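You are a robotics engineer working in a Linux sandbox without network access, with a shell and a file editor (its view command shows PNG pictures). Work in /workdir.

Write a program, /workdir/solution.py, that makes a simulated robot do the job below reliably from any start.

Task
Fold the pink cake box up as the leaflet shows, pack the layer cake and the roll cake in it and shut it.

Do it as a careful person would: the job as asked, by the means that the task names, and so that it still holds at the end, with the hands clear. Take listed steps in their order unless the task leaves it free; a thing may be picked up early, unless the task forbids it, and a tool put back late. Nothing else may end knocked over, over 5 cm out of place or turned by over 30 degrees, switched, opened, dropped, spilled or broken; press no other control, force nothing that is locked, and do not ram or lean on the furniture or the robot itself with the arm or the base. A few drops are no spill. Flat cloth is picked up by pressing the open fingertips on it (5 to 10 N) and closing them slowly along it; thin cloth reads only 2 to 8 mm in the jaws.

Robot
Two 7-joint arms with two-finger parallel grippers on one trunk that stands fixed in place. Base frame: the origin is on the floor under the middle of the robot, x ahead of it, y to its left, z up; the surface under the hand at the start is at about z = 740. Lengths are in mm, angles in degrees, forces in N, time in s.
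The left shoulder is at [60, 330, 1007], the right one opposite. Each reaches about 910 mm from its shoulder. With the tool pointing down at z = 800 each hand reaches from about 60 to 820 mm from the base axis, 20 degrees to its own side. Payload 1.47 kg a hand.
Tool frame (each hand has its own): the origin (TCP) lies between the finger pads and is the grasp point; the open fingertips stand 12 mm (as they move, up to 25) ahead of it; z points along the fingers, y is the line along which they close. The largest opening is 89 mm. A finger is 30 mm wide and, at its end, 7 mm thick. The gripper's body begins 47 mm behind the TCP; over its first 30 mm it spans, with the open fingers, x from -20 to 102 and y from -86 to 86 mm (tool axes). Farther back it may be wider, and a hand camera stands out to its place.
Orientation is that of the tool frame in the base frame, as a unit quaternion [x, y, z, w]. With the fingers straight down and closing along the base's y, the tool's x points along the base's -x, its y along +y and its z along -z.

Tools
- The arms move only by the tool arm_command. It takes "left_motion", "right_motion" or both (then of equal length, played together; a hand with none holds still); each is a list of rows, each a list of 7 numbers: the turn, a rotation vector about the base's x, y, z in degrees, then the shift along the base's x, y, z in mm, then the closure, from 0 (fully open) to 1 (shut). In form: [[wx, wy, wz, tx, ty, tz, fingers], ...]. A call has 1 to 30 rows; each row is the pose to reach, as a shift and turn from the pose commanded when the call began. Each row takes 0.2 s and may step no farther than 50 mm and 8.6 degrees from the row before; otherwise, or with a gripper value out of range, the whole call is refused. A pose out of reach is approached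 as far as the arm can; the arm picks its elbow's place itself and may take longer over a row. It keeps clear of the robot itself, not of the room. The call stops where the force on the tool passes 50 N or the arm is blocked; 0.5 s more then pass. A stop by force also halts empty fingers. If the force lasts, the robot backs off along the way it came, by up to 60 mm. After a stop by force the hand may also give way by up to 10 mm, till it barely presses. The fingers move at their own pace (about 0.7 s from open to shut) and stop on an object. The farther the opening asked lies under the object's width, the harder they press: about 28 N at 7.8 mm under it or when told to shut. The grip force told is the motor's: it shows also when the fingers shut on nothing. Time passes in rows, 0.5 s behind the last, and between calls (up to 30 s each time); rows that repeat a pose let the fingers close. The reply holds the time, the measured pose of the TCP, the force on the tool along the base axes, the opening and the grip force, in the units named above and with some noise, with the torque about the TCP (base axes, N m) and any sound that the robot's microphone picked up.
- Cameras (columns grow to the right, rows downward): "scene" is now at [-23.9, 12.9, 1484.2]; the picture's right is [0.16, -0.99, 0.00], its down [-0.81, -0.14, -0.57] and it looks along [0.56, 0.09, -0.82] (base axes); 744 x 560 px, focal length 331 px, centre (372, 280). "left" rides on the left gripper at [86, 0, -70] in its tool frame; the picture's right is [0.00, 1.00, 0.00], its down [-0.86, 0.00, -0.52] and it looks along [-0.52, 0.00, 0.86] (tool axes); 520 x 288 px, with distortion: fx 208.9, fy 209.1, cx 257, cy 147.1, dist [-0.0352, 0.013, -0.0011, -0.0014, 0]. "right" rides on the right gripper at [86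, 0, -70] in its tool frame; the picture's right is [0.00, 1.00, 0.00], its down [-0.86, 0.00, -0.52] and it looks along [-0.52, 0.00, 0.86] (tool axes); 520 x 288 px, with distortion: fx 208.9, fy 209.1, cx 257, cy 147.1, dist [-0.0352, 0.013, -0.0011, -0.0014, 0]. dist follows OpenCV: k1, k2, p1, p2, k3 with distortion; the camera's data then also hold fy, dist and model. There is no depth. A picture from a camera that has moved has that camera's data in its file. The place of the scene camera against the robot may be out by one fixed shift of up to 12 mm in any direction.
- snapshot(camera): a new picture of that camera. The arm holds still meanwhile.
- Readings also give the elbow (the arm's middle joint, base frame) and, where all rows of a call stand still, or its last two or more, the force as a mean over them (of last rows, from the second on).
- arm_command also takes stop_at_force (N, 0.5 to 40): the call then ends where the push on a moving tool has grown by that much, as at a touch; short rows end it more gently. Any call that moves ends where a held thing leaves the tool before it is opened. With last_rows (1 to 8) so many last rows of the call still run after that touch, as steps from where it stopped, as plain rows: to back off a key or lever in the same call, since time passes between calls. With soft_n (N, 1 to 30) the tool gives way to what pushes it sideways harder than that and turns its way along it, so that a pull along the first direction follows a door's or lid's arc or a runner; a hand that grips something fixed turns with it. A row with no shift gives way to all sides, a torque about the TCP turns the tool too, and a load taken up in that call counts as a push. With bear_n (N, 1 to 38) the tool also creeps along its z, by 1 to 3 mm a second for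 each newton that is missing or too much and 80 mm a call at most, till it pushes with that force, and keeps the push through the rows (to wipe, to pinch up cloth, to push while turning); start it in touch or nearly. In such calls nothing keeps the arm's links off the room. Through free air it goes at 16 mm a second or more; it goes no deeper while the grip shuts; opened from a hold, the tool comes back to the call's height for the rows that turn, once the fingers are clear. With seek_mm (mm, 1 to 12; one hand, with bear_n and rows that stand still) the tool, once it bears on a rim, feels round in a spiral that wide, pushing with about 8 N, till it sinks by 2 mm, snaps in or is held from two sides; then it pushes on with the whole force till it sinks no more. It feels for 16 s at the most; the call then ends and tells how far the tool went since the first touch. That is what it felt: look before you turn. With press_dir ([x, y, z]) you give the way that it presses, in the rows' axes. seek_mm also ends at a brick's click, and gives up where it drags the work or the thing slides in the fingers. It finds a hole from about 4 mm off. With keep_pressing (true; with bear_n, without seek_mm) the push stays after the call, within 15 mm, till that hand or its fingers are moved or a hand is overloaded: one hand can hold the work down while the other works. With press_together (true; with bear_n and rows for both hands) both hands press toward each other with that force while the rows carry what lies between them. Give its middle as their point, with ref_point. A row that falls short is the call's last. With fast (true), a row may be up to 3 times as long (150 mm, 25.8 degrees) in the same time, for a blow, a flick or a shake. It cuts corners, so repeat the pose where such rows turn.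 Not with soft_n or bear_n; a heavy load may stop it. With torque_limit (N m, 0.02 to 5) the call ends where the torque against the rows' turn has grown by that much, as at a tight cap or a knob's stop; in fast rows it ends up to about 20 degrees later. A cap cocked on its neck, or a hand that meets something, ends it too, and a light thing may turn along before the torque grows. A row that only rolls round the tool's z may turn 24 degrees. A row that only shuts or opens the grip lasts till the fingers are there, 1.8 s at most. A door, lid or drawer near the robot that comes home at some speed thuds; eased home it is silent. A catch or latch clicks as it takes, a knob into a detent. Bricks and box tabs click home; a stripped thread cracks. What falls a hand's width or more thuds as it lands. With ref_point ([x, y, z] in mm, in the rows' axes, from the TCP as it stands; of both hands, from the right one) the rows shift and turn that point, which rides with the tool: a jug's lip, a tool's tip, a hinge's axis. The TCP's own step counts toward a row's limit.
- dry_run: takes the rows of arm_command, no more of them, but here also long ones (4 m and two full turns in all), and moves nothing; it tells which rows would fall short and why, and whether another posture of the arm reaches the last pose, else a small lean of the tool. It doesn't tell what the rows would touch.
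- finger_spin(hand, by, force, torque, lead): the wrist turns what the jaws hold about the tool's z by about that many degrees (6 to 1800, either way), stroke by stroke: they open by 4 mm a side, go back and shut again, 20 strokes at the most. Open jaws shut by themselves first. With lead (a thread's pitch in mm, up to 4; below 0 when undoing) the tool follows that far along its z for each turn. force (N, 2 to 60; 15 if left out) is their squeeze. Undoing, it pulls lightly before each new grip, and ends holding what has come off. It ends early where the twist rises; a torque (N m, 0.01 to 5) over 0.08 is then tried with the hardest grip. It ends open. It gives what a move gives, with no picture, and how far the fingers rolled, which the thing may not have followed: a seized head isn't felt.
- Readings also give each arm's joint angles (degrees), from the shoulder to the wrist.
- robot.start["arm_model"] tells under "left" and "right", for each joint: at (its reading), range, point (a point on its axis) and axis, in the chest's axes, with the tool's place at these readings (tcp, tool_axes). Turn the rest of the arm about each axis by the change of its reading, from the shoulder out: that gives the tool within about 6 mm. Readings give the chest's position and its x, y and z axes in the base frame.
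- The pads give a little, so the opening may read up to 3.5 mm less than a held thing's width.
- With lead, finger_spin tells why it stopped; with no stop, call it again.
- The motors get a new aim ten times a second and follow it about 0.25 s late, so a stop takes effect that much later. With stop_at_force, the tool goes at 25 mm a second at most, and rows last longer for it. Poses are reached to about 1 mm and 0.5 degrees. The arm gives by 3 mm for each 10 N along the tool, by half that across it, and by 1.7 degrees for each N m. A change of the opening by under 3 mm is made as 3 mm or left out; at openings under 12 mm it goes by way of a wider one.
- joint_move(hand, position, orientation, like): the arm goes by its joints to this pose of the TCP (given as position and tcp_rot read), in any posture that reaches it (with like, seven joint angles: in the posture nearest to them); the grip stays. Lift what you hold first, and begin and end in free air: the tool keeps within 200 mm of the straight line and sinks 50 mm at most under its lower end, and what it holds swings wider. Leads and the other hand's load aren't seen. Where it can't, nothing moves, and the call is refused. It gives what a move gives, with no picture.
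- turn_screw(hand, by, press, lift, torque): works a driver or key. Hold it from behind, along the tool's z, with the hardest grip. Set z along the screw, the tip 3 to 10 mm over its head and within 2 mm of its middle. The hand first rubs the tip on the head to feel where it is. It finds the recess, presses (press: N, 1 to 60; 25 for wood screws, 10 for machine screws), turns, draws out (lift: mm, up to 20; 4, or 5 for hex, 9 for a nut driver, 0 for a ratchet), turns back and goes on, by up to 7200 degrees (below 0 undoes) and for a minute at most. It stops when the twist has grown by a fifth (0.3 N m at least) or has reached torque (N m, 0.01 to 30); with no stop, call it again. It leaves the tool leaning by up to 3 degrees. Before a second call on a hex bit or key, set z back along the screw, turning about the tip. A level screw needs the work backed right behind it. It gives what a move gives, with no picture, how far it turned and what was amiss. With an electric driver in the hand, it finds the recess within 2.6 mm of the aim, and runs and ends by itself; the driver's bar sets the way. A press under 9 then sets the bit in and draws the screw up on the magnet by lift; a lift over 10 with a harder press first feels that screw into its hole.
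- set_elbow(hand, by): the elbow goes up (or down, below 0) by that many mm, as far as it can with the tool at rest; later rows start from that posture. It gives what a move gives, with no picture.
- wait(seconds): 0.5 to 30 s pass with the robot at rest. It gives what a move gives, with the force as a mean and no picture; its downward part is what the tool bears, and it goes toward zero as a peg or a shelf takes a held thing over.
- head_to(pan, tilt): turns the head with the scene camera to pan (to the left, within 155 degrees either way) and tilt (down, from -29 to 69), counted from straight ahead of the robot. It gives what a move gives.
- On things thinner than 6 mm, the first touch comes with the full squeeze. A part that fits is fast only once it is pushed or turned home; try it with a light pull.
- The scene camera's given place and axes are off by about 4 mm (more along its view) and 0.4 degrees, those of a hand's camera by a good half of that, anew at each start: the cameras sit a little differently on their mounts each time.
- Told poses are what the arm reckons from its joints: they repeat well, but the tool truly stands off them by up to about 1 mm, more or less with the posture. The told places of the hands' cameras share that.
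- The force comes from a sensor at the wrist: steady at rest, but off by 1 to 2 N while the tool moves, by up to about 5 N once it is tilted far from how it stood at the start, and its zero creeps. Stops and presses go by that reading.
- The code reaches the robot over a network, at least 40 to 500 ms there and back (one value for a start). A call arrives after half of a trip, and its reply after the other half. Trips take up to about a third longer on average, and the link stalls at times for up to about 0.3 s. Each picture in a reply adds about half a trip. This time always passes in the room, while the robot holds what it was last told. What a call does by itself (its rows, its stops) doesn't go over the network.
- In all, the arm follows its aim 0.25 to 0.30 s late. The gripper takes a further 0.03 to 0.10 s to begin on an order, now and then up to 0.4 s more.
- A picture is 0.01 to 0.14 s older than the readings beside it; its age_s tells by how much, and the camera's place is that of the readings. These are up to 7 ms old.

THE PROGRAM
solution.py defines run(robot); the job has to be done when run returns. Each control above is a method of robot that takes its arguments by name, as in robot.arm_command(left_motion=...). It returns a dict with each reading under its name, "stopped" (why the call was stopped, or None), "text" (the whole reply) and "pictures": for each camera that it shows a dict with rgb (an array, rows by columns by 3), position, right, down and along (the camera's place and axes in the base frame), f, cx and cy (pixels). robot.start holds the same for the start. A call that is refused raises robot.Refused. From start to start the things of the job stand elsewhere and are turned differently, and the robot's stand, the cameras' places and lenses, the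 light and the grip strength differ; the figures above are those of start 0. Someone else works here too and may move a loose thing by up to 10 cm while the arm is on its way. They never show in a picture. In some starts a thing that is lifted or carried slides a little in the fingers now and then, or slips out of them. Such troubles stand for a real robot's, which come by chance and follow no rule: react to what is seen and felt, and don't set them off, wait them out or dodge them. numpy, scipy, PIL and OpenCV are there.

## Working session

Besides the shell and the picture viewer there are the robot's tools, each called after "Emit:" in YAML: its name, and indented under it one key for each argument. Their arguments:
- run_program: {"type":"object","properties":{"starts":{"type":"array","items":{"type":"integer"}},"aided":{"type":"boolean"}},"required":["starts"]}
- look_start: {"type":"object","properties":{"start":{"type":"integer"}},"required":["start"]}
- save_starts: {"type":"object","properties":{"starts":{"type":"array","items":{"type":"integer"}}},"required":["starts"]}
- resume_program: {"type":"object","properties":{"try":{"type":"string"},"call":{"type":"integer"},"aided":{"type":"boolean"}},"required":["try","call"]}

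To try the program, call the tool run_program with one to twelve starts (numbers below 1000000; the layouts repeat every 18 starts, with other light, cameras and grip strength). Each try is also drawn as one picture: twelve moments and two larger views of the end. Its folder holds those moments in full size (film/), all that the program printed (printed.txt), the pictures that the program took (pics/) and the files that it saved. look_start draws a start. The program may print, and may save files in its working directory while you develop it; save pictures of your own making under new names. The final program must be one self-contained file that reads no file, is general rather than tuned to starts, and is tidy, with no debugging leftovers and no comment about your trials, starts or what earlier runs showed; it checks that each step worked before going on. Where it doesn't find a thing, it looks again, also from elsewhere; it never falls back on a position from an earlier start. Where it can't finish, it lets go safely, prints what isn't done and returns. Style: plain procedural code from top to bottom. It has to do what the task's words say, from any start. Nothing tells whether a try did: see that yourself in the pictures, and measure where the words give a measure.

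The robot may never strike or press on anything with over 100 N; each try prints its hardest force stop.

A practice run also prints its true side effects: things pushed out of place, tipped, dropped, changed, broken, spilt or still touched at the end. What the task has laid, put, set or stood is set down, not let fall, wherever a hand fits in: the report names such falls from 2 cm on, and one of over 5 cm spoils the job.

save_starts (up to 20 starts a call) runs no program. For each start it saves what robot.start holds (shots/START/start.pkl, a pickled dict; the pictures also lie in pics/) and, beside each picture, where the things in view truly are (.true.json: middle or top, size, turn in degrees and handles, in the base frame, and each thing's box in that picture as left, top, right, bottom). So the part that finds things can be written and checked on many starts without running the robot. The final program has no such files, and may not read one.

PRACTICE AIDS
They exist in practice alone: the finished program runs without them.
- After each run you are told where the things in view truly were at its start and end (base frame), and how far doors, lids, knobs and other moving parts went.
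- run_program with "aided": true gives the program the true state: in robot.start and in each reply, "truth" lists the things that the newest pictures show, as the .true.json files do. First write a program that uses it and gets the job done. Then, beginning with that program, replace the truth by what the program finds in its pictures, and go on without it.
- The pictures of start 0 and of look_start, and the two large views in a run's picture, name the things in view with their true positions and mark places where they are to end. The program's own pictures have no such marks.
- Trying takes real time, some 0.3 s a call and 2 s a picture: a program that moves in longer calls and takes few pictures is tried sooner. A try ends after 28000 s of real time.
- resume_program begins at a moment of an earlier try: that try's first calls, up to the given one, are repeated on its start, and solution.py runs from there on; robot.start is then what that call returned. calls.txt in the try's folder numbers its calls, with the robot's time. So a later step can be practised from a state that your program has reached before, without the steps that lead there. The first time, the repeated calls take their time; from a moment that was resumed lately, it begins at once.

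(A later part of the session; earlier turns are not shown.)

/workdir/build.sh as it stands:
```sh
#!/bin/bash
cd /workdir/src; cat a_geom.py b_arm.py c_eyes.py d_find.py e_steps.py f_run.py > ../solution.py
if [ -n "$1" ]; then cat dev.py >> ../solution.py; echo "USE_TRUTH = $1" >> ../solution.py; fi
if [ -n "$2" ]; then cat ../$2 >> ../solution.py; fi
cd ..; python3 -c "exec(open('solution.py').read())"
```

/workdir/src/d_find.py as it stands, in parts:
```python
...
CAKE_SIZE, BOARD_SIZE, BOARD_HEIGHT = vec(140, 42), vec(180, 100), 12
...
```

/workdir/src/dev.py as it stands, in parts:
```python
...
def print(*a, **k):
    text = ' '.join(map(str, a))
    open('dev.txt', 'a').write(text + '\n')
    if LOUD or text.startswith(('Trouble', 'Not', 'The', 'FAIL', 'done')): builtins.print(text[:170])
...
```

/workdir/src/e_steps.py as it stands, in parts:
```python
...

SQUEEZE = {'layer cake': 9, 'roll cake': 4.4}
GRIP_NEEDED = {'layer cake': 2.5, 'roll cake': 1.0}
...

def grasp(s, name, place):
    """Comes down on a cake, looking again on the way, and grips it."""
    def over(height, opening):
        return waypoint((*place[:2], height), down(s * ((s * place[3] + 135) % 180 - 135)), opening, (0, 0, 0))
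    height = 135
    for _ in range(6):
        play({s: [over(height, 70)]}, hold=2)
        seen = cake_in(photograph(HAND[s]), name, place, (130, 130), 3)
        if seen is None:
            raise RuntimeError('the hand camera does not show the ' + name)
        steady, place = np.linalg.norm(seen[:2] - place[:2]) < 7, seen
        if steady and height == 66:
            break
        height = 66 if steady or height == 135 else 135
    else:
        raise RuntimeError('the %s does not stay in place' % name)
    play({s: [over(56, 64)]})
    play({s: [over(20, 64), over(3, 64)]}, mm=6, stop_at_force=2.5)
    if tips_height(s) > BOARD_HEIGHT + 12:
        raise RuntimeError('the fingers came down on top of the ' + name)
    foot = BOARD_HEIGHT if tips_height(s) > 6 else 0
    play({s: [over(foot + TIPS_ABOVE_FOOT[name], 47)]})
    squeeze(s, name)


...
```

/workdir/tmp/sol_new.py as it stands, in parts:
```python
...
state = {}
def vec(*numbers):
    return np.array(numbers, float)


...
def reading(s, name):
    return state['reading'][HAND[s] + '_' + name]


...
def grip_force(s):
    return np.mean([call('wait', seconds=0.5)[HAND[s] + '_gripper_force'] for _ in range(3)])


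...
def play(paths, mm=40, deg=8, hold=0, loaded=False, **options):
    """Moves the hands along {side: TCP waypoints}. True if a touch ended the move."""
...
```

Emit:
run_program:
  starts: [4,6,11,12,217,355,357,322,1,5,8,16]
  aided: true

```text
start 4: the program ran to its end; ended at 829 s after 301 calls; force stops 0; side effects: none; picture: runs/171_start4/film.png
truly, at the start (base frame, mm): pink cake box middle [562.0, -28.0, 741.0], turned -108.0 degrees; layer cake middle [671.0, 388.0, 769.0], turned -150.0 degrees; pink cake box inside top [566.0, -29.0, 742.0], turned -108.0 degrees; roll cake middle [711.0, -298.0, 769.0], turned -155.0 degrees; pink cake box left front ear middle [513.0, 116.0, 741.0], turned to -0.0 degrees (shut 90.0, open 0.0); pink cake box front wall middle [474.0, 1.0, 741.0], turned to 0.0 degrees (shut 90.0, open 0.0); pink cake box left outer wall middle [601.0, 91.0, 741.0], turned to 0.0 degrees (shut 90.0, open 0.0); pink cake box left wall top middle [610.0, 121.0, 741.0], turned to 0.0 degrees (shut 90.0, open 0.0); pink cake box left inner wall middle [620.0, 150.0, 741.0], turned to 0.0 degrees (shut 90.0, open 0.0); pink cake box right front ear middle [438.0, -115.0, 741.0], turned to -0.0 degrees (shut 90.0, open 0.0); pink cake box left back ear middle [686.0, 60.0, 741.0], turned to 0.0 degrees (shut 90.0, open 0.0); pink cake box back wall middle [650.0, -57.0, 741.0], turned to -0.0 degrees (shut 90.0, open 0.0); pink cake box right outer wall middle [523.0, -147.0, 741.0], turned to 0.0 degrees (shut 90.0, open 0.0); pink cake box right wall top middle [513.0, -176.0, 741.0], turned to 0.0 degrees (shut 90.0, open 0.0); black work board middle [671.0, 388.0, 746.0], turned -150.0 degrees
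truly, at the end (base frame, mm): 
truly, parts that move: pink cake box left front ear turns from 90 (shut) to 0 (open) degrees: -0 at the start, -13.5 to 163.7 on the way, 89.6 at the end; pink cake box front wall turns from 90 (shut) to 0 (open) degrees: 0 at the start, 0 to 144.4 on the way, 89.3 at the end; pink cake box left outer wall turns from 90 (shut) to 0 (open) degrees: 0 at the start, -0.5 to 90.5 on the way, 89.5 at the end; pink cake box left wall top turns from 90 (shut) to 0 (open) degrees: 0 at the start, -0.1 to 101.9 on the way, 87.6 at the end; pink cake box left inner wall turns from 90 (shut) to 0 (open) degrees: 0 at the start, 0 to 107.4 on the way, 91.7 at the end; pink cake box right front ear turns from 90 (shut) to 0 (open) degrees: -0 at the start, -13.5 to 167.1 on the way, 89.7 at the end; pink cake box left back ear turns from 90 (shut) to 0 (open) degrees: 0 at the start, -1.2 to 163.1 on the way, 89.6 at the end; pink cake box back wall turns from 90 (shut) to 0 (open) degrees: -0 at the start, -1.7 to 91.3 on the way, 91.2 at the end
The box is folded, packed and shut.
done layer [36.2 -4.7 -3. ] roll  [-22.1   2.2  -1. ]

start 6: the program ran to its end; ended at 823 s after 304 calls; force stops 0; side effects: none; picture: runs/171_start6/film.png
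truly, at the start (base frame, mm): pink cake box middle [547.0, 90.0, 741.0], turned -106.0 degrees; layer cake middle [638.0, 435.0, 769.0], turned -50.0 degrees; pink cake box inside top [550.0, 88.0, 742.0], turned -106.0 degrees; roll cake middle [618.0, -220.0, 769.0], turned -93.0 degrees; pink cake box right inner wall middle [495.0, -90.0, 741.0], turned to 0.0 degrees (shut 90.0, open 0.0); pink cake box right wall top middle [503.0, -61.0, 741.0], turned to 0.0 degrees (shut 90.0, open 0.0); pink cake box left front ear middle [493.0, 232.0, 741.0], turned to -0.0 degrees (shut 90.0, open 0.0); pink cake box right outer wall middle [512.0, -31.0, 741.0], turned to 0.0 degrees (shut 90.0, open 0.0); pink cake box right front ear middle [425.0, -2.0, 741.0], turned to -0.0 degrees (shut 90.0, open 0.0); pink cake box left inner wall middle [598.0, 269.0, 741.0], turned to 0.0 degrees (shut 90.0, open 0.0); pink cake box left wall top middle [590.0, 240.0, 741.0], turned to 0.0 degrees (shut 90.0, open 0.0); pink cake box left outer wall middle [581.0, 210.0, 741.0], turned to 0.0 degrees (shut 90.0, open 0.0); red work board middle [618.0, -220.0, 746.0], turned -93.0 degrees; pink cake box right back ear middle [600.0, -53.0, 741.0], turned to 0.0 degrees (shut 90.0, open 0.0); black work board middle [638.0, 435.0, 746.0], turned -50.0 degrees; pink cake box front wall middle [458.0, 115.0, 741.0], turned to 0.0 degrees (shut 90.0, open 0.0)
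truly, at the end (base frame, mm): pink cake box right outer wall middle [454.0, -95.0, 770.0], turned to 89.5 degrees (shut 90.0, open 0.0); pink cake box left outer wall middle [463.0, 97.0, 770.0], turned to 89.6 degrees (shut 90.0, open 0.0)
truly, parts that move: pink cake box right inner wall turns from 90 (shut) to 0 (open) degrees: 0 at the start, 0 to 105.2 on the way, 90.7 at the end; pink cake box right wall top turns from 90 (shut) to 0 (open) degrees: 0 at the start, -0.2 to 103.6 on the way, 88.6 at the end; pink cake box left front ear turns from 90 (shut) to 0 (open) degrees: -0 at the start, -14.7 to 164.3 on the way, 89.6 at the end; pink cake box right outer wall turns from 90 (shut) to 0 (open) degrees: 0 at the start, 0 to 90.5 on the way, 89.5 at the end; pink cake box right front ear turns from 90 (shut) to 0 (open) degrees: -0 at the start, -14.7 to 165.7 on the way, 89.6 at the end; pink cake box left inner wall turns from 90 (shut) to 0 (open) degrees: 0 at the start, 0 to 105.6 on the way, 86.4 at the end; pink cake box left wall top turns from 90 (shut) to 0 (open) degrees: 0 at the start, -0.1 to 103 on the way, 92.9 at the end; pink cake box left outer wall turns from 90 (shut) to 0 (open) degrees: 0 at the start, -0.5 to 90.6 on the way, 89.6 at the end
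The box is folded, packed and shut.
done layer [39.8  5.4 -1. ] roll  [-21.9  -3.8  -1. ]

start 11: the program ran to its end; ended at 737 s after 305 calls; force stops 0; side effects: none; picture: runs/171_start11/film.png
truly, at the start (base frame, mm): pink cake box middle [448.0, -61.0, 741.0], turned -58.0 degrees; layer cake middle [550.0, 293.0, 769.0], turned 99.0 degrees; pink cake box inside top [451.0, -59.0, 742.0], turned -58.0 degrees; roll cake middle [561.0, -373.0, 769.0], turned 14.0 degrees; pink cake box left back ear middle [461.0, 91.0, 741.0], turned to 0.0 degrees (shut 90.0, open 0.0); pink cake box left lid wing middle [548.0, 131.0, 741.0], turned to 0.0 degrees (shut 90.0, open 0.0); pink cake box left outer wall middle [382.0, 45.0, 741.0], turned to 0.0 degrees (shut 90.0, open 0.0); pink cake box right front ear middle [435.0, -212.0, 741.0], turned to -0.0 degrees (shut 90.0, open 0.0); pink cake box left wall top middle [365.0, 72.0, 741.0], turned to 0.0 degrees (shut 90.0, open 0.0); pink cake box back wall middle [526.0, -12.0, 741.0], turned to -0.0 degrees (shut 90.0, open 0.0); pink cake box left inner wall middle [349.0, 98.0, 741.0], turned to 0.0 degrees (shut 90.0, open 0.0); pink cake box lid middle [604.0, 37.0, 741.0], turned to 0.0 degrees (shut 90.0, open 0.0); pink cake box right inner wall middle [547.0, -219.0, 741.0], turned to 0.0 degrees (shut 90.0, open 0.0); pink cake box right wall top middle [530.0, -193.0, 741.0], turned to 0.0 degrees (shut 90.0, open 0.0); pink cake box right outer wall middle [514.0, -167.0, 741.0], turned to 0.0 degrees (shut 90.0, open 0.0); red work board middle [561.0, -373.0, 746.0], turned 14.0 degrees
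truly, at the end (base frame, mm): pink cake box left outer wall middle [424.0, 98.0, 770.0], turned to 89.5 degrees (shut 90.0, open 0.0); pink cake box right outer wall middle [434.0, -94.0, 770.0], turned to 89.5 degrees (shut 90.0, open 0.0)
truly, parts that move: pink cake box left back ear turns from 90 (shut) to 0 (open) degrees: 0 at the start, -1.1 to 160.6 on the way, 89.6 at the end; pink cake box left lid wing turns from 90 (shut) to 0 (open) degrees: 0 at the start, 0 to 165.1 on the way, 98.7 at the end; pink cake box left outer wall turns from 90 (shut) to 0 (open) degrees: 0 at the start, -1.1 to 90.5 on the way, 89.5 at the end; pink cake box right front ear turns from 90 (shut) to 0 (open) degrees: -0 at the start, -12.9 to 162.7 on the way, 89.6 at the end; pink cake box left wall top turns from 90 (shut) to 0 (open) degrees: 0 at the start, -0.1 to 101.7 on the way, 88.9 at the end; pink cake box back wall turns from 90 (shut) to 0 (open) degrees: -0 at the start, -1.6 to 91.3 on the way, 91.2 at the end; pink cake box left inner wall turns from 90 (shut) to 0 (open) degrees: 0 at the start, 0 to 105.7 on the way, 90.4 at the end; pink cake box lid turns from 90 (shut) to 0 (open) degrees: 0 at the start, -5.4 to 90.8 on the way, 90.8 at the end
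The box is folded, packed and shut.
done layer [39.3  4.   0. ] roll  [-23.2  -2.8   1. ]

start 12: the program ran to its end; ended at 767 s after 298 calls; force stops 0; side effects: none; picture: runs/171_start12/film.png
truly, at the start (base frame, mm): pink cake box middle [494.0, 118.0, 741.0], turned -109.0 degrees; layer cake middle [633.0, 423.0, 769.0], turned -23.0 degrees; pink cake box inside top [498.0, 117.0, 742.0], turned -109.0 degrees; roll cake middle [572.0, -272.0, 769.0], turned -15.0 degrees; pink cake box right inner wall middle [434.0, -59.0, 741.0], turned to 0.0 degrees (shut 90.0, open 0.0); pink cake box left front ear middle [446.0, 262.0, 741.0], turned to -0.0 degrees (shut 90.0, open 0.0); pink cake box right wall top middle [444.0, -30.0, 741.0], turned to 0.0 degrees (shut 90.0, open 0.0); pink cake box right outer wall middle [454.0, 0.0, 741.0], turned to 0.0 degrees (shut 90.0, open 0.0); pink cake box left inner wall middle [554.0, 295.0, 741.0], turned to 0.0 degrees (shut 90.0, open 0.0); pink cake box left wall top middle [544.0, 266.0, 741.0], turned to 0.0 degrees (shut 90.0, open 0.0); pink cake box right back ear middle [542.0, -26.0, 741.0], turned to 0.0 degrees (shut 90.0, open 0.0); pink cake box left outer wall middle [534.0, 237.0, 741.0], turned to 0.0 degrees (shut 90.0, open 0.0); red work board middle [572.0, -272.0, 746.0], turned -15.0 degrees; pink cake box right front ear middle [369.0, 32.0, 741.0], turned to -0.0 degrees (shut 90.0, open 0.0); pink cake box front wall middle [407.0, 147.0, 741.0], turned to 0.0 degrees (shut 90.0, open 0.0); pink cake box right lid wing middle [636.0, -45.0, 741.0], turned to 0.0 degrees (shut 90.0, open 0.0)
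truly, at the end (base frame, mm): pink cake box right outer wall middle [433.0, -100.0, 770.0], turned to 89.5 degrees (shut 90.0, open 0.0); pink cake box left outer wall middle [442.0, 92.0, 770.0], turned to 89.5 degrees (shut 90.0, open 0.0)
truly, parts that move: pink cake box right inner wall turns from 90 (shut) to 0 (open) degrees: 0 at the start, 0 to 107.2 on the way, 89.5 at the end; pink cake box left front ear turns from 90 (shut) to 0 (open) degrees: -0 at the start, -13.4 to 163.8 on the way, 89.6 at the end; pink cake box right wall top turns from 90 (shut) to 0 (open) degrees: 0 at the start, -0.2 to 103.5 on the way, 89.8 at the end; pink cake box right outer wall turns from 90 (shut) to 0 (open) degrees: 0 at the start, 0 to 90.5 on the way, 89.5 at the end; pink cake box left inner wall turns from 90 (shut) to 0 (open) degrees: 0 at the start, 0 to 106.6 on the way, 90.3 at the end; pink cake box left wall top turns from 90 (shut) to 0 (open) degrees: 0 at the start, -0.1 to 101.9 on the way, 89 at the end; pink cake box right back ear turns from 90 (shut) to 0 (open) degrees: 0 at the start, -3 to 164.6 on the way, 89.6 at the end; pink cake box left outer wall turns from 90 (shut) to 0 (open) degrees: 0 at the start, -0.7 to 90.5 on the way, 89.5 at the end
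The box is folded, packed and shut.
done layer [37.9  4.3 -1. ] roll  [-24.1   2.2  -1. ]

start 217: the program ran to its end; ended at 756 s after 304 calls; force stops 0; side effects: none; picture: runs/171_start217/film.png
truly, at the start (base frame, mm): pink cake box middle [550.0, -13.0, 741.0], turned -92.0 degrees; layer cake middle [731.0, 365.0, 769.0], turned -19.0 degrees; pink cake box inside top [554.0, -13.0, 742.0], turned -92.0 degrees; roll cake middle [679.0, -310.0, 769.0], turned -159.0 degrees; pink cake box right front ear middle [454.0, -131.0, 741.0], turned to -0.0 degrees (shut 90.0, open 0.0); pink cake box right inner wall middle [542.0, -200.0, 741.0], turned to 0.0 degrees (shut 90.0, open 0.0); pink cake box right wall top middle [544.0, -169.0, 741.0], turned to 0.0 degrees (shut 90.0, open 0.0); pink cake box right outer wall middle [545.0, -138.0, 741.0], turned to 0.0 degrees (shut 90.0, open 0.0); pink cake box front wall middle [458.0, -9.0, 741.0], turned to 0.0 degrees (shut 90.0, open 0.0); pink cake box right back ear middle [636.0, -138.0, 741.0], turned to 0.0 degrees (shut 90.0, open 0.0); red work board middle [679.0, -310.0, 746.0], turned -159.0 degrees
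truly, at the end (base frame, mm): 
truly, parts that move: pink cake box right front ear turns from 90 (shut) to 0 (open) degrees: -0 at the start, -14.4 to 166.2 on the way, 89.6 at the end; pink cake box right inner wall turns from 90 (shut) to 0 (open) degrees: 0 at the start, 0 to 105.9 on the way, 91 at the end; pink cake box right wall top turns from 90 (shut) to 0 (open) degrees: 0 at the start, -0.2 to 103.7 on the way, 88.2 at the end; pink cake box right outer wall turns from 90 (shut) to 0 (open) degrees: 0 at the start, 0 to 90.5 on the way, 89.5 at the end; pink cake box front wall turns from 90 (shut) to 0 (open) degrees: 0 at the start, 0 to 144.8 on the way, 89.4 at the end; pink cake box right back ear turns from 90 (shut) to 0 (open) degrees: 0 at the start, -2.7 to 166.4 on the way, 89.6 at the end; pink cake box left front ear turns from 90 (shut) to 0 (open) degrees: -0 at the start, -14.4 to 164.2 on the way, 89.6 at the end; pink cake box left inner wall turns from 90 (shut) to 0 (open) degrees: 0 at the start, 0 to 106.4 on the way, 90.7 at the end
The box is folded, packed and shut.
done layer [42.  1.  0.] roll  [-16.  -4.   1.]

start 355: the program ran to its end; ended at 845 s after 316 calls; force stops 0; side effects: none; picture: runs/171_start355/film.png
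truly, at the start (base frame, mm): pink cake box middle [447.0, -61.0, 741.0], turned -110.0 degrees; layer cake middle [680.0, 242.0, 769.0], turned -165.0 degrees; pink cake box inside top [451.0, -63.0, 742.0], turned -110.0 degrees; roll cake middle [637.0, -284.0, 771.0], turned 15.0 degrees; pink cake box right back ear middle [491.0, -207.0, 741.0], turned to -0.0 degrees (shut 90.0, open 0.0); pink cake box right inner wall middle [383.0, -237.0, 741.0], turned to 0.0 degrees (shut 90.0, open 0.0); pink cake box right wall top middle [394.0, -208.0, 741.0], turned to 0.0 degrees (shut 90.0, open 0.0); pink cake box right lid wing middle [585.0, -228.0, 741.0], turned to -0.1 degrees (shut 90.0, open 0.0); pink cake box right outer wall middle [404.0, -179.0, 741.0], turned to -0.0 degrees (shut 90.0, open 0.0); red work board middle [637.0, -284.0, 747.0], turned 14.0 degrees; pink cake box back wall middle [534.0, -93.0, 741.0], turned to 0.0 degrees (shut 90.0, open 0.0); pink cake box right front ear middle [320.0, -144.0, 741.0], turned to -0.0 degrees (shut 90.0, open 0.0); pink cake box lid middle [620.0, -124.0, 741.0], turned to -0.0 degrees (shut 90.0, open 0.0); pink cake box tuck flap middle [703.0, -154.0, 741.0], turned to 0.0 degrees (shut 90.0, open 0.0); pink cake box front wall middle [360.0, -30.0, 741.0], turned to 0.0 degrees (shut 90.0, open 0.0); pink cake box left lid wing middle [660.0, -22.0, 741.0], turned to -0.0 degrees (shut 90.0, open 0.0)
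truly, at the end (base frame, mm): pink cake box right outer wall middle [440.0, -97.0, 770.0], turned to 89.5 degrees (shut 90.0, open 0.0); pink cake box left outer wall middle [444.0, 95.0, 770.0], turned to 89.5 degrees (shut 90.0, open 0.0)
truly, parts that move: pink cake box right back ear turns from 90 (shut) to 0 (open) degrees: -0 at the start, -3.2 to 164.8 on the way, 89.6 at the end; pink cake box right inner wall turns from 90 (shut) to 0 (open) degrees: 0 at the start, 0 to 107.3 on the way, 91.8 at the end; pink cake box right wall top turns from 90 (shut) to 0 (open) degrees: 0 at the start, -0.1 to 103.6 on the way, 87.5 at the end; pink cake box right lid wing turns from 90 (shut) to 0 (open) degrees: -0.1 at the start, -0.1 to 164.5 on the way, 98.3 at the end; pink cake box right outer wall turns from 90 (shut) to 0 (open) degrees: -0 at the start, -0 to 90.5 on the way, 89.5 at the end; pink cake box back wall turns from 90 (shut) to 0 (open) degrees: 0 at the start, -1.8 to 91.3 on the way, 91 at the end; pink cake box right front ear turns from 90 (shut) to 0 (open) degrees: -0 at the start, -13.4 to 165.5 on the way, 89.6 at the end; pink cake box lid turns from 90 (shut) to 0 (open) degrees: -0 at the start, -5.2 to 91 on the way, 90.9 at the end
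The roll cake has given in the grip and may keep a dent.
The box is folded, packed and shut.
done layer [38.  -0.3 -1. ] roll  [-20.9  -5.4   0. ]

start 357: the program ran to its end; ended at 754 s after 296 calls; force stops 0; side effects: none; picture: runs/171_start357/film.png
truly, at the start (base frame, mm): pink cake box middle [395.0, -30.0, 741.0], turned -79.0 degrees; layer cake middle [528.0, 333.0, 769.0], turned 39.0 degrees; pink cake box inside top [399.0, -29.0, 742.0], turned -79.0 degrees; roll cake middle [599.0, -320.0, 769.0], turned 43.0 degrees; pink cake box right outer wall middle [420.0, -152.0, 741.0], turned to 0.0 degrees (shut 90.0, open 0.0); pink cake box right wall top middle [426.0, -183.0, 741.0], turned to 0.0 degrees (shut 90.0, open 0.0); pink cake box left back ear middle [460.0, 108.0, 741.0], turned to 0.0 degrees (shut 90.0, open 0.0); black work board middle [528.0, 333.0, 746.0], turned 39.0 degrees; pink cake box right inner wall middle [432.0, -213.0, 741.0], turned to 0.0 degrees (shut 90.0, open 0.0); pink cake box left lid wing middle [556.0, 114.0, 741.0], turned to 0.0 degrees (shut 90.0, open 0.0); pink cake box right back ear middle [508.0, -131.0, 741.0], turned to 0.0 degrees (shut 90.0, open 0.0); pink cake box left inner wall middle [358.0, 154.0, 741.0], turned to 0.0 degrees (shut 90.0, open 0.0); pink cake box right front ear middle [330.0, -167.0, 741.0], turned to -0.0 degrees (shut 90.0, open 0.0); pink cake box left wall top middle [364.0, 123.0, 741.0], turned to 0.0 degrees (shut 90.0, open 0.0); pink cake box left outer wall middle [370.0, 93.0, 741.0], turned to 0.0 degrees (shut 90.0, open 0.0); pink cake box back wall middle [486.0, -11.0, 741.0], turned to -0.0 degrees (shut 90.0, open 0.0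)
truly, at the end (base frame, mm): pink cake box right outer wall middle [435.0, -96.0, 770.0], turned to 89.5 degrees (shut 90.0, open 0.0); pink cake box left outer wall middle [436.0, 96.0, 770.0], turned to 89.5 degrees (shut 90.0, open 0.0)
truly, parts that move: pink cake box right outer wall turns from 90 (shut) to 0 (open) degrees: 0 at the start, 0 to 90.5 on the way, 89.5 at the end; pink cake box right wall top turns from 90 (shut) to 0 (open) degrees: 0 at the start, -0.2 to 103.7 on the way, 88.8 at the end; pink cake box left back ear turns from 90 (shut) to 0 (open) degrees: 0 at the start, -1.2 to 162.7 on the way, 89.6 at the end; pink cake box right inner wall turns from 90 (shut) to 0 (open) degrees: 0 at the start, 0 to 106.8 on the way, 90.6 at the end; pink cake box left lid wing turns from 90 (shut) to 0 (open) degrees: 0 at the start, 0 to 164.8 on the way, 98.3 at the end; pink cake box right back ear turns from 90 (shut) to 0 (open) degrees: 0 at the start, -2.6 to 162.7 on the way, 89.6 at the end; pink cake box left inner wall turns from 90 (shut) to 0 (open) degrees: 0 at the start, 0 to 105.8 on the way, 91.1 at the end; pink cake box right front ear turns from 90 (shut) to 0 (open) degrees: -0 at the start, -13.4 to 165.6 on the way, 89.6 at the end
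The box is folded, packed and shut.
done layer [40.9  5.7  0. ] roll  [-22.   -1.4   0. ]

start 322: the program ran to its end; ended at 877 s after 304 calls; force stops 0; side effects: none; picture: runs/171_start322/film.png
truly, at the start (base frame, mm): pink cake box middle [539.0, 96.0, 741.0], turned -58.0 degrees; layer cake middle [681.0, 433.0, 769.0], turned -65.0 degrees; pink cake box inside top [542.0, 98.0, 742.0], turned -58.0 degrees; roll cake middle [705.0, -133.0, 769.0], turned 30.0 degrees; pink cake box left inner wall middle [439.0, 255.0, 741.0], turned to 0.0 degrees (shut 90.0, open 0.0); pink cake box left wall top middle [456.0, 228.0, 741.0], turned to 0.0 degrees (shut 90.0, open 0.0); pink cake box left back ear middle [551.0, 247.0, 741.0], turned to 0.0 degrees (shut 90.0, open 0.0); pink cake box left outer wall middle [472.0, 202.0, 741.0], turned to 0.0 degrees (shut 90.0, open 0.0); pink cake box left lid wing middle [639.0, 287.0, 741.0], turned to 0.0 degrees (shut 90.0, open 0.0); pink cake box left front ear middle [397.0, 151.0, 741.0], turned to -0.0 degrees (shut 90.0, open 0.0); pink cake box back wall middle [617.0, 145.0, 741.0], turned to -0.0 degrees (shut 90.0, open 0.0); black work board middle [681.0, 433.0, 746.0], turned -65.0 degrees; pink cake box lid middle [695.0, 193.0, 741.0], turned to 0.0 degrees (shut 90.0, open 0.0); pink cake box front wall middle [460.0, 47.0, 741.0], turned to 0.0 degrees (shut 90.0, open 0.0); pink cake box tuck flap middle [769.0, 240.0, 741.0], turned to -0.0 degrees (shut 90.0, open 0.0)
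truly, at the end (base frame, mm): pink cake box right outer wall middle [452.0, -96.0, 770.0], turned to 89.5 degrees (shut 90.0, open 0.0); pink cake box left outer wall middle [461.0, 96.0, 770.0], turned to 89.5 degrees (shut 90.0, open 0.0)
truly, parts that move: pink cake box left inner wall turns from 90 (shut) to 0 (open) degrees: 0 at the start, 0 to 106.1 on the way, 90.8 at the end; pink cake box left wall top turns from 90 (shut) to 0 (open) degrees: 0 at the start, -0.1 to 103.6 on the way, 88.5 at the end; pink cake box left back ear turns from 90 (shut) to 0 (open) degrees: 0 at the start, -1.2 to 160.4 on the way, 89.6 at the end; pink cake box left outer wall turns from 90 (shut) to 0 (open) degrees: 0 at the start, -0.6 to 90.5 on the way, 89.5 at the end; pink cake box left lid wing turns from 90 (shut) to 0 (open) degrees: 0 at the start, 0 to 160 on the way, 95.5 at the end; pink cake box left front ear turns from 90 (shut) to 0 (open) degrees: -0 at the start, -14.1 to 162.6 on the way, 89.6 at the end; pink cake box back wall turns from 90 (shut) to 0 (open) degrees: -0 at the start, -1.7 to 91.3 on the way, 91 at the end; pink cake box lid turns from 90 (shut) to 0 (open) degrees: 0 at the start, -5.1 to 91 on the way, 91 at the end
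The box is folded, packed and shut.
done layer [37.9  4.3  0. ] roll  [-22.1   2.2   0. ]

start 1: the program ran to its end; ended at 756 s after 305 calls; force stops 0; side effects: none; picture: runs/171_start1/film.png
truly, at the start (base frame, mm): pink cake box middle [550.0, -13.0, 741.0], turned -92.0 degrees; layer cake middle [731.0, 365.0, 769.0], turned -19.0 degrees; pink cake box inside top [554.0, -13.0, 742.0], turned -92.0 degrees; roll cake middle [679.0, -310.0, 769.0], turned -159.0 degrees
truly, at the end (base frame, mm): 
truly, parts that move: pink cake box left front ear turns from 90 (shut) to 0 (open) degrees: -0 at the start, -13.5 to 164.1 on the way, 89.6 at the end; pink cake box left inner wall turns from 90 (shut) to 0 (open) degrees: 0 at the start, 0 to 108.5 on the way, 91 at the end; pink cake box right inner wall turns from 90 (shut) to 0 (open) degrees: 0 at the start, 0 to 108.1 on the way, 91.5 at the end; pink cake box right front ear turns from 90 (shut) to 0 (open) degrees: -0 at the start, -13.5 to 168.6 on the way, 89.6 at the end; pink cake box right wall top turns from 90 (shut) to 0 (open) degrees: 0 at the start, -0.1 to 103.6 on the way, 87.8 at the end; pink cake box back wall turns from 90 (shut) to 0 (open) degrees: -0 at the start, -1.7 to 91.3 on the way, 91 at the end; pink cake box left outer wall turns from 90 (shut) to 0 (open) degrees: 0 at the start, -0.5 to 90.4 on the way, 89.5 at the end; pink cake box left back ear turns from 90 (shut) to 0 (open) degrees: 0 at the start, -1.2 to 160.3 on the way, 89.6 at the end
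The roll cake has given in the grip and may keep a dent.
The box is folded, packed and shut.
done layer [40.8  5.4  0. ] roll  [-22.1   2.2   1. ]

start 5: the program ran to its end; ended at 762 s after 305 calls; force stops 0; side effects: none; picture: runs/171_start5/film.png
truly, at the start (base frame, mm): pink cake box middle [459.0, 7.0, 741.0], turned -99.0 degrees; layer cake middle [595.0, 325.0, 769.0], turned 129.0 degrees; pink cake box inside top [463.0, 6.0, 742.0], turned -99.0 degrees; roll cake middle [640.0, -354.0, 769.0], turned 159.0 degrees; pink cake box right front ear middle [350.0, -100.0, 741.0], turned to -0.0 degrees (shut 90.0, open 0.0); pink cake box right wall top middle [435.0, -148.0, 741.0], turned to 0.0 degrees (shut 90.0, open 0.0); pink cake box right outer wall middle [439.0, -117.0, 741.0], turned to 0.0 degrees (shut 90.0, open 0.0); pink cake box right inner wall middle [430.0, -178.0, 741.0], turned to 0.0 degrees (shut 90.0, open 0.0); pink cake box left front ear middle [388.0, 141.0, 741.0], turned to -0.0 degrees (shut 90.0, open 0.0); pink cake box left inner wall middle [488.0, 192.0, 741.0], turned to 0.0 degrees (shut 90.0, open 0.0); pink cake box left wall top middle [483.0, 161.0, 741.0], turned to 0.0 degrees (shut 90.0, open 0.0); pink cake box left outer wall middle [478.0, 130.0, 741.0], turned to 0.0 degrees (shut 90.0, open 0.0); pink cake box front wall middle [368.0, 21.0, 741.0], turned to 0.0 degrees (shut 90.0, open 0.0); pink cake box right back ear middle [530.0, -128.0, 741.0], turned to 0.0 degrees (shut 90.0, open 0.0); pink cake box left back ear middle [567.0, 113.0, 741.0], turned to 0.0 degrees (shut 90.0, open 0.0); pink cake box back wall middle [550.0, -8.0, 741.0], turned to -0.0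 degrees (shut 90.0, open 0.0)
truly, at the end (base frame, mm): pink cake box right outer wall middle [439.0, -95.0, 770.0], turned to 89.5 degrees (shut 90.0, open 0.0); pink cake box left outer wall middle [450.0, 97.0, 770.0], turned to 89.5 degrees (shut 90.0, open 0.0)
truly, parts that move: pink cake box right front ear turns from 90 (shut) to 0 (open) degrees: -0 at the start, -13 to 165.4 on the way, 89.6 at the end; pink cake box right wall top turns from 90 (shut) to 0 (open) degrees: 0 at the start, -0.2 to 103.5 on the way, 88.4 at the end; pink cake box right outer wall turns from 90 (shut) to 0 (open) degrees: 0 at the start, 0 to 90.5 on the way, 89.5 at the end; pink cake box right inner wall turns from 90 (shut) to 0 (open) degrees: 0 at the start, 0 to 105.7 on the way, 90.9 at the end; pink cake box left front ear turns from 90 (shut) to 0 (open) degrees: -0 at the start, -13 to 162.5 on the way, 89.6 at the end; pink cake box left inner wall turns from 90 (shut) to 0 (open) degrees: 0 at the start, 0 to 107.4 on the way, 87.7 at the end; pink cake box left wall top turns from 90 (shut) to 0 (open) degrees: 0 at the start, 0 to 102.5 on the way, 91.6 at the end; pink cake box left outer wall turns from 90 (shut) to 0 (open) degrees: 0 at the start, -0.5 to 90.5 on the way, 89.5 at the end
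The box is folded, packed and shut.
done layer [38.9  2.  -1. ] roll  [-20.  -0.  -1.]

start 8: the program ran to its end; ended at 782 s after 308 calls; force stops 0; side effects: none; picture: runs/171_start8/film.png
truly, at the start (base frame, mm): pink cake box middle [504.0, -22.0, 741.0], turned -111.0 degrees; layer cake middle [657.0, 383.0, 769.0], turned -27.0 degrees; pink cake box inside top [507.0, -23.0, 742.0], turned -111.0 degrees; roll cake middle [612.0, -313.0, 769.0], turned -51.0 degrees; pink cake box left front ear middle [461.0, 124.0, 741.0], turned to -0.0 degrees (shut 90.0, open 0.0); pink cake box front wall middle [417.0, 11.0, 741.0], turned to 0.0 degrees (shut 90.0, open 0.0); pink cake box left outer wall middle [548.0, 95.0, 741.0], turned to 0.0 degrees (shut 90.0, open 0.0); pink cake box left wall top middle [559.0, 124.0, 741.0], turned to 0.0 degrees (shut 90.0, open 0.0); pink cake box left inner wall middle [570.0, 153.0, 741.0], turned to 0.0 degrees (shut 90.0, open 0.0); pink cake box right front ear middle [375.0, -104.0, 741.0], turned to -0.0 degrees (shut 90.0, open 0.0); pink cake box left back ear middle [632.0, 60.0, 741.0], turned to 0.0 degrees (shut 90.0, open 0.0); pink cake box right outer wall middle [459.0, -139.0, 741.0], turned to 0.0 degrees (shut 90.0, open 0.0); pink cake box back wall middle [590.0, -55.0, 741.0], turned to -0.0 degrees (shut 90.0, open 0.0); pink cake box right wall top middle [448.0, -168.0, 741.0], turned to 0.0 degrees (shut 90.0, open 0.0)
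truly, at the end (base frame, mm): pink cake box right outer wall middle [437.0, -96.0, 770.0], turned to 89.5 degrees (shut 90.0, open 0.0); pink cake box left outer wall middle [439.0, 96.0, 770.0], turned to 89.5 degrees (shut 90.0, open 0.0)
truly, parts that move: pink cake box left front ear turns from 90 (shut) to 0 (open) degrees: -0 at the start, -14.8 to 167.6 on the way, 89.6 at the end; pink cake box front wall turns from 90 (shut) to 0 (open) degrees: 0 at the start, 0 to 145.1 on the way, 89.4 at the end; pink cake box left outer wall turns from 90 (shut) to 0 (open) degrees: 0 at the start, 0 to 90.5 on the way, 89.5 at the end; pink cake box left wall top turns from 90 (shut) to 0 (open) degrees: 0 at the start, -0.1 to 103.5 on the way, 89.7 at the end; pink cake box left inner wall turns from 90 (shut) to 0 (open) degrees: 0 at the start, -0.1 to 105.9 on the way, 89.6 at the end; pink cake box right front ear turns from 90 (shut) to 0 (open) degrees: -0 at the start, -14.8 to 166.6 on the way, 89.6 at the end; pink cake box left back ear turns from 90 (shut) to 0 (open) degrees: 0 at the start, -1.2 to 160.9 on the way, 89.6 at the end; pink cake box right outer wall turns from 90 (shut) to 0 (open) degrees: 0 at the start, 0 to 90.5 on the way, 89.5 at the end
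The box is folded, packed and shut.
done layer [39. -1.  0.] roll  [-22.  -3.   0.]

start 16: the program ran to its end; ended at 796 s after 304 calls; force stops 0; side effects: none; picture: runs/171_start16/film.png
truly, at the start (base frame, mm): pink cake box middle [539.0, 96.0, 741.0], turned -58.0 degrees; layer cake middle [681.0, 433.0, 769.0], turned -65.0 degrees; pink cake box inside top [542.0, 98.0, 742.0], turned -58.0 degrees; roll cake middle [705.0, -133.0, 769.0], turned 30.0 degrees; pink cake box left inner wall middle [439.0, 255.0, 741.0], turned to 0.0 degrees (shut 90.0, open 0.0); pink cake box left back ear middle [551.0, 247.0, 741.0], turned to 0.0 degrees (shut 90.0, open 0.0); pink cake box left wall top middle [456.0, 228.0, 741.0], turned to 0.0 degrees (shut 90.0, open 0.0); pink cake box left outer wall middle [472.0, 202.0, 741.0], turned to 0.0 degrees (shut 90.0, open 0.0); pink cake box left lid wing middle [639.0, 287.0, 741.0], turned to 0.0 degrees (shut 90.0, open 0.0); pink cake box left front ear middle [397.0, 151.0, 741.0], turned to -0.0 degrees (shut 90.0, open 0.0); pink cake box back wall middle [617.0, 145.0, 741.0], turned to -0.0 degrees (shut 90.0, open 0.0); black work board middle [681.0, 433.0, 746.0], turned -65.0 degrees; pink cake box lid middle [695.0, 193.0, 741.0], turned to 0.0 degrees (shut 90.0, open 0.0); pink cake box front wall middle [460.0, 47.0, 741.0], turned to 0.0 degrees (shut 90.0, open 0.0); pink cake box tuck flap middle [769.0, 240.0, 741.0], turned to -0.0 degrees (shut 90.0, open 0.0); pink cake box right back ear middle [680.0, 41.0, 741.0], turned to 0.0 degrees (shut 90.0, open 0.0)
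truly, at the end (base frame, mm): pink cake box left outer wall middle [459.0, 97.0, 770.0], turned to 89.5 degrees (shut 90.0, open 0.0); pink cake box right outer wall middle [455.0, -95.0, 770.0], turned to 89.5 degrees (shut 90.0, open 0.0)
truly, parts that move: pink cake box left inner wall turns from 90 (shut) to 0 (open) degrees: 0 at the start, 0 to 106.7 on the way, 89.4 at the end; pink cake box left back ear turns from 90 (shut) to 0 (open) degrees: 0 at the start, -1.2 to 162 on the way, 89.6 at the end; pink cake box left wall top turns from 90 (shut) to 0 (open) degrees: 0 at the start, -0.1 to 102.8 on the way, 89.9 at the end; pink cake box left outer wall turns from 90 (shut) to 0 (open) degrees: 0 at the start, -0.7 to 90.5 on the way, 89.5 at the end; pink cake box left lid wing turns from 90 (shut) to 0 (open) degrees: 0 at the start, 0 to 162.9 on the way, 97.2 at the end; pink cake box left front ear turns from 90 (shut) to 0 (open) degrees: -0 at the start, -13.8 to 164.7 on the way, 89.6 at the end; pink cake box back wall turns from 90 (shut) to 0 (open) degrees: -0 at the start, -1.6 to 91.3 on the way, 91.1 at the end; pink cake box lid turns from 90 (shut) to 0 (open) degrees: 0 at the start, -5.1 to 91 on the way, 90.9 at the end
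The roll cake has given in the grip and may keep a dent.
The box is folded, packed and shut.
done layer [39.   1.7  0. ] roll  [-18.    2.7   0. ]
```

```bash
cd /workdir; for d in runs/171_*; do echo -n "${d:14}: "; grep -h "  F \| grip \|Trouble" $d/dev.txt | tr -s ' ' | tr '\n' ';'; echo; done; grep -n "CAKE_SIZE *=\|CAKE_SIZE," src/*.py | head -3
```

```text
1:  F 4.9 at 35.2/32.7; grip 4.7 at 35.2/32.7 tips 17.3 (shut 23); F 4.8 at 34.7/32.7; F 1.0 at 38.1/37.3; F 0.9 at 37.6/37.3; F 1.7 at 36.0/37.3;The roll cake has given in the grip and may keep a dent.; grip 1.8 at 36.0/37.3 tips 22.0 (shut 23); F 2.1 at 36.0/37.3;
11:  F 5.9 at 34.3/32.7; grip 5.7 at 34.3/32.7 tips 17.1 (shut 23); F 5.6 at 34.3/32.7; F 3.2 at 36.3/37.3; grip 3.1 at 36.3/37.3 tips 21.9 (shut 20); F 3.3 at 36.3/37.3;
12:  F 7.0 at 34.0/32.7; grip 6.6 at 34.0/32.7 tips 17.3 (shut 19); F 6.8 at 34.0/32.7; F 1.9 at 37.6/37.3; grip 1.9 at 37.6/37.3 tips 22.0 (shut 23); F 1.9 at 37.6/37.3;
16:  F 6.2 at 33.6/32.7; grip 6.0 at 33.6/32.7 tips 16.8 (shut 22); F 6.0 at 33.6/32.7; F 1.4 at 36.5/37.3;The roll cake has given in the grip and may keep a dent.; grip 1.5 at 36.5/37.3 tips 21.8 (shut 23); F 1.1 at 36.5/37.3;
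217:  F 6.0 at 34.5/32.7; grip 5.9 at 34.5/32.7 tips 17.7 (shut 18); F 5.3 at 34.5/32.7; F 2.9 at 36.8/37.3; grip 3.0 at 36.8/37.3 tips 22.4 (shut 16); F 2.8 at 36.8/37.3;
322:  F 5.4 at 34.8/32.7; grip 5.3 at 34.8/32.7 tips 17.3 (shut 22); F 5.6 at 34.4/32.7; F 1.9 at 38.0/37.3; grip 1.8 at 38.0/37.3 tips 21.8 (shut 23); F 1.4 at 38.0/37.3;
355:  F 5.9 at 34.8/32.7; grip 6.2 at 34.8/32.7 tips 17.1 (shut 20); F 5.2 at 34.3/32.7; F 1.0 at 37.9/37.3;The roll cake has given in the grip and may keep a dent.; grip 1.2 at 37.9/37.3 tips 21.4 (shut 17); F 0.7 at 37.9/37.3;
357:  F 6.0 at 34.4/32.7; grip 6.1 at 34.4/32.7 tips 16.9 (shut 23); F 5.7 at 34.4/32.7; F 1.8 at 38.1/37.3; grip 1.8 at 38.1/37.3 tips 21.8 (shut 23); F 1.7 at 38.1/37.3;
4:  F 5.6 at 34.3/32.7; grip 5.2 at 34.3/32.7 tips 17.4 (shut 24); F 5.4 at 34.3/32.7; F 0.8 at 38.1/37.3; F 1.5 at 37.7/37.3; grip 1.0 at 37.7/37.3 tips 21.7 (shut 18); F 1.1 at 37.7/37.3;
5:  F 4.7 at 35.2/32.7; grip 4.9 at 35.2/32.7 tips 17.2 (shut 21); F 4.8 at 35.2/32.7; F 1.0 at 38.0/37.3; F 1.2 at 38.0/37.3; grip 1.4 at 38.0/37.3 tips 22.3 (shut 22); F 0.8 at 38.0/37.3;
6:  F 6.2 at 34.0/32.7; grip 6.3 at 34.0/32.7 tips 17.2 (shut 18); F 5.8 at 34.0/32.7; F 1.6 at 38.1/37.3; grip 1.9 at 38.1/37.3 tips 22.1 (shut 23); F 1.7 at 38.1/37.3;
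8:  F 4.5 at 35.1/32.7; grip 4.4 at 35.1/32.7 tips 17.6 (shut 17); F 4.5 at 35.1/32.7; F 1.6 at 37.8/37.3; grip 2.0 at 37.8/37.3 tips 21.9 (shut 21); F 1.4 at 37.8/37.3;
src/d_find.py:6:CAKE_SIZE, BOARD_SIZE, BOARD_HEIGHT = vec(140, 42), vec(180, 100), 12
```

```bash
cd /workdir && python3 - <<'EOF'
p='src/e_steps.py'
t=open(p).read()
a=t.index("SQUEEZE = {"); b=t.index("def grasp(")
t=t[:a]+'''# The openings asked, row by row: the firmer grip on the layer cake is eased in without a halt.
STROKE = {'layer cake': vec(37, 36, 35, 34, 33.2, 33.1, 33, 32.9, 32.8, 32.7), 'roll cake': np.full(10, 37.6)}
GRIP_NEEDED = {'layer cake': 2.5, 'roll cake': 1.0}
TIPS_ABOVE_FOOT = {'layer cake': 6, 'roll cake': 11}


def close_jaws(s, openings):
    """Takes the jaws through these openings. The other hand bobs meanwhile, as rows keep time only while a hand moves."""
    position, R, opening = state[-s]
    play({s: [(*state[s][:2], step) for step in openings],
          -s: [(position + (0, 0, up), R, opening) for up in np.resize((6, 0), len(openings))]})


def squeeze(s, name):
    """Grips the cake between the open fingers, no harder than it needs; a slack grip is taken anew."""
    for closer in (0, 0, 0, 1, 1, 2, 3, 5, 7):
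        play({s: [(*state[s][:2], 47)]}, hold=2)
        close_jaws(s, STROKE[name] - closer)
        force = grip_force(s)
        if force > GRIP_NEEDED[name]:
            if force < 0.8 * (CAKE_SIZE[1] - 4 - reading(s, 'gripper_width')):
                print('The %s has given in the grip and may keep a dent.' % name)
            return
    raise RuntimeError('the fingers do not feel the ' + name)


'''+t[b:]
open(p,'w').write(t)
EOF
grep -n SQUEEZE src/*.py; ./build.sh False && echo built
```

```text
built
```

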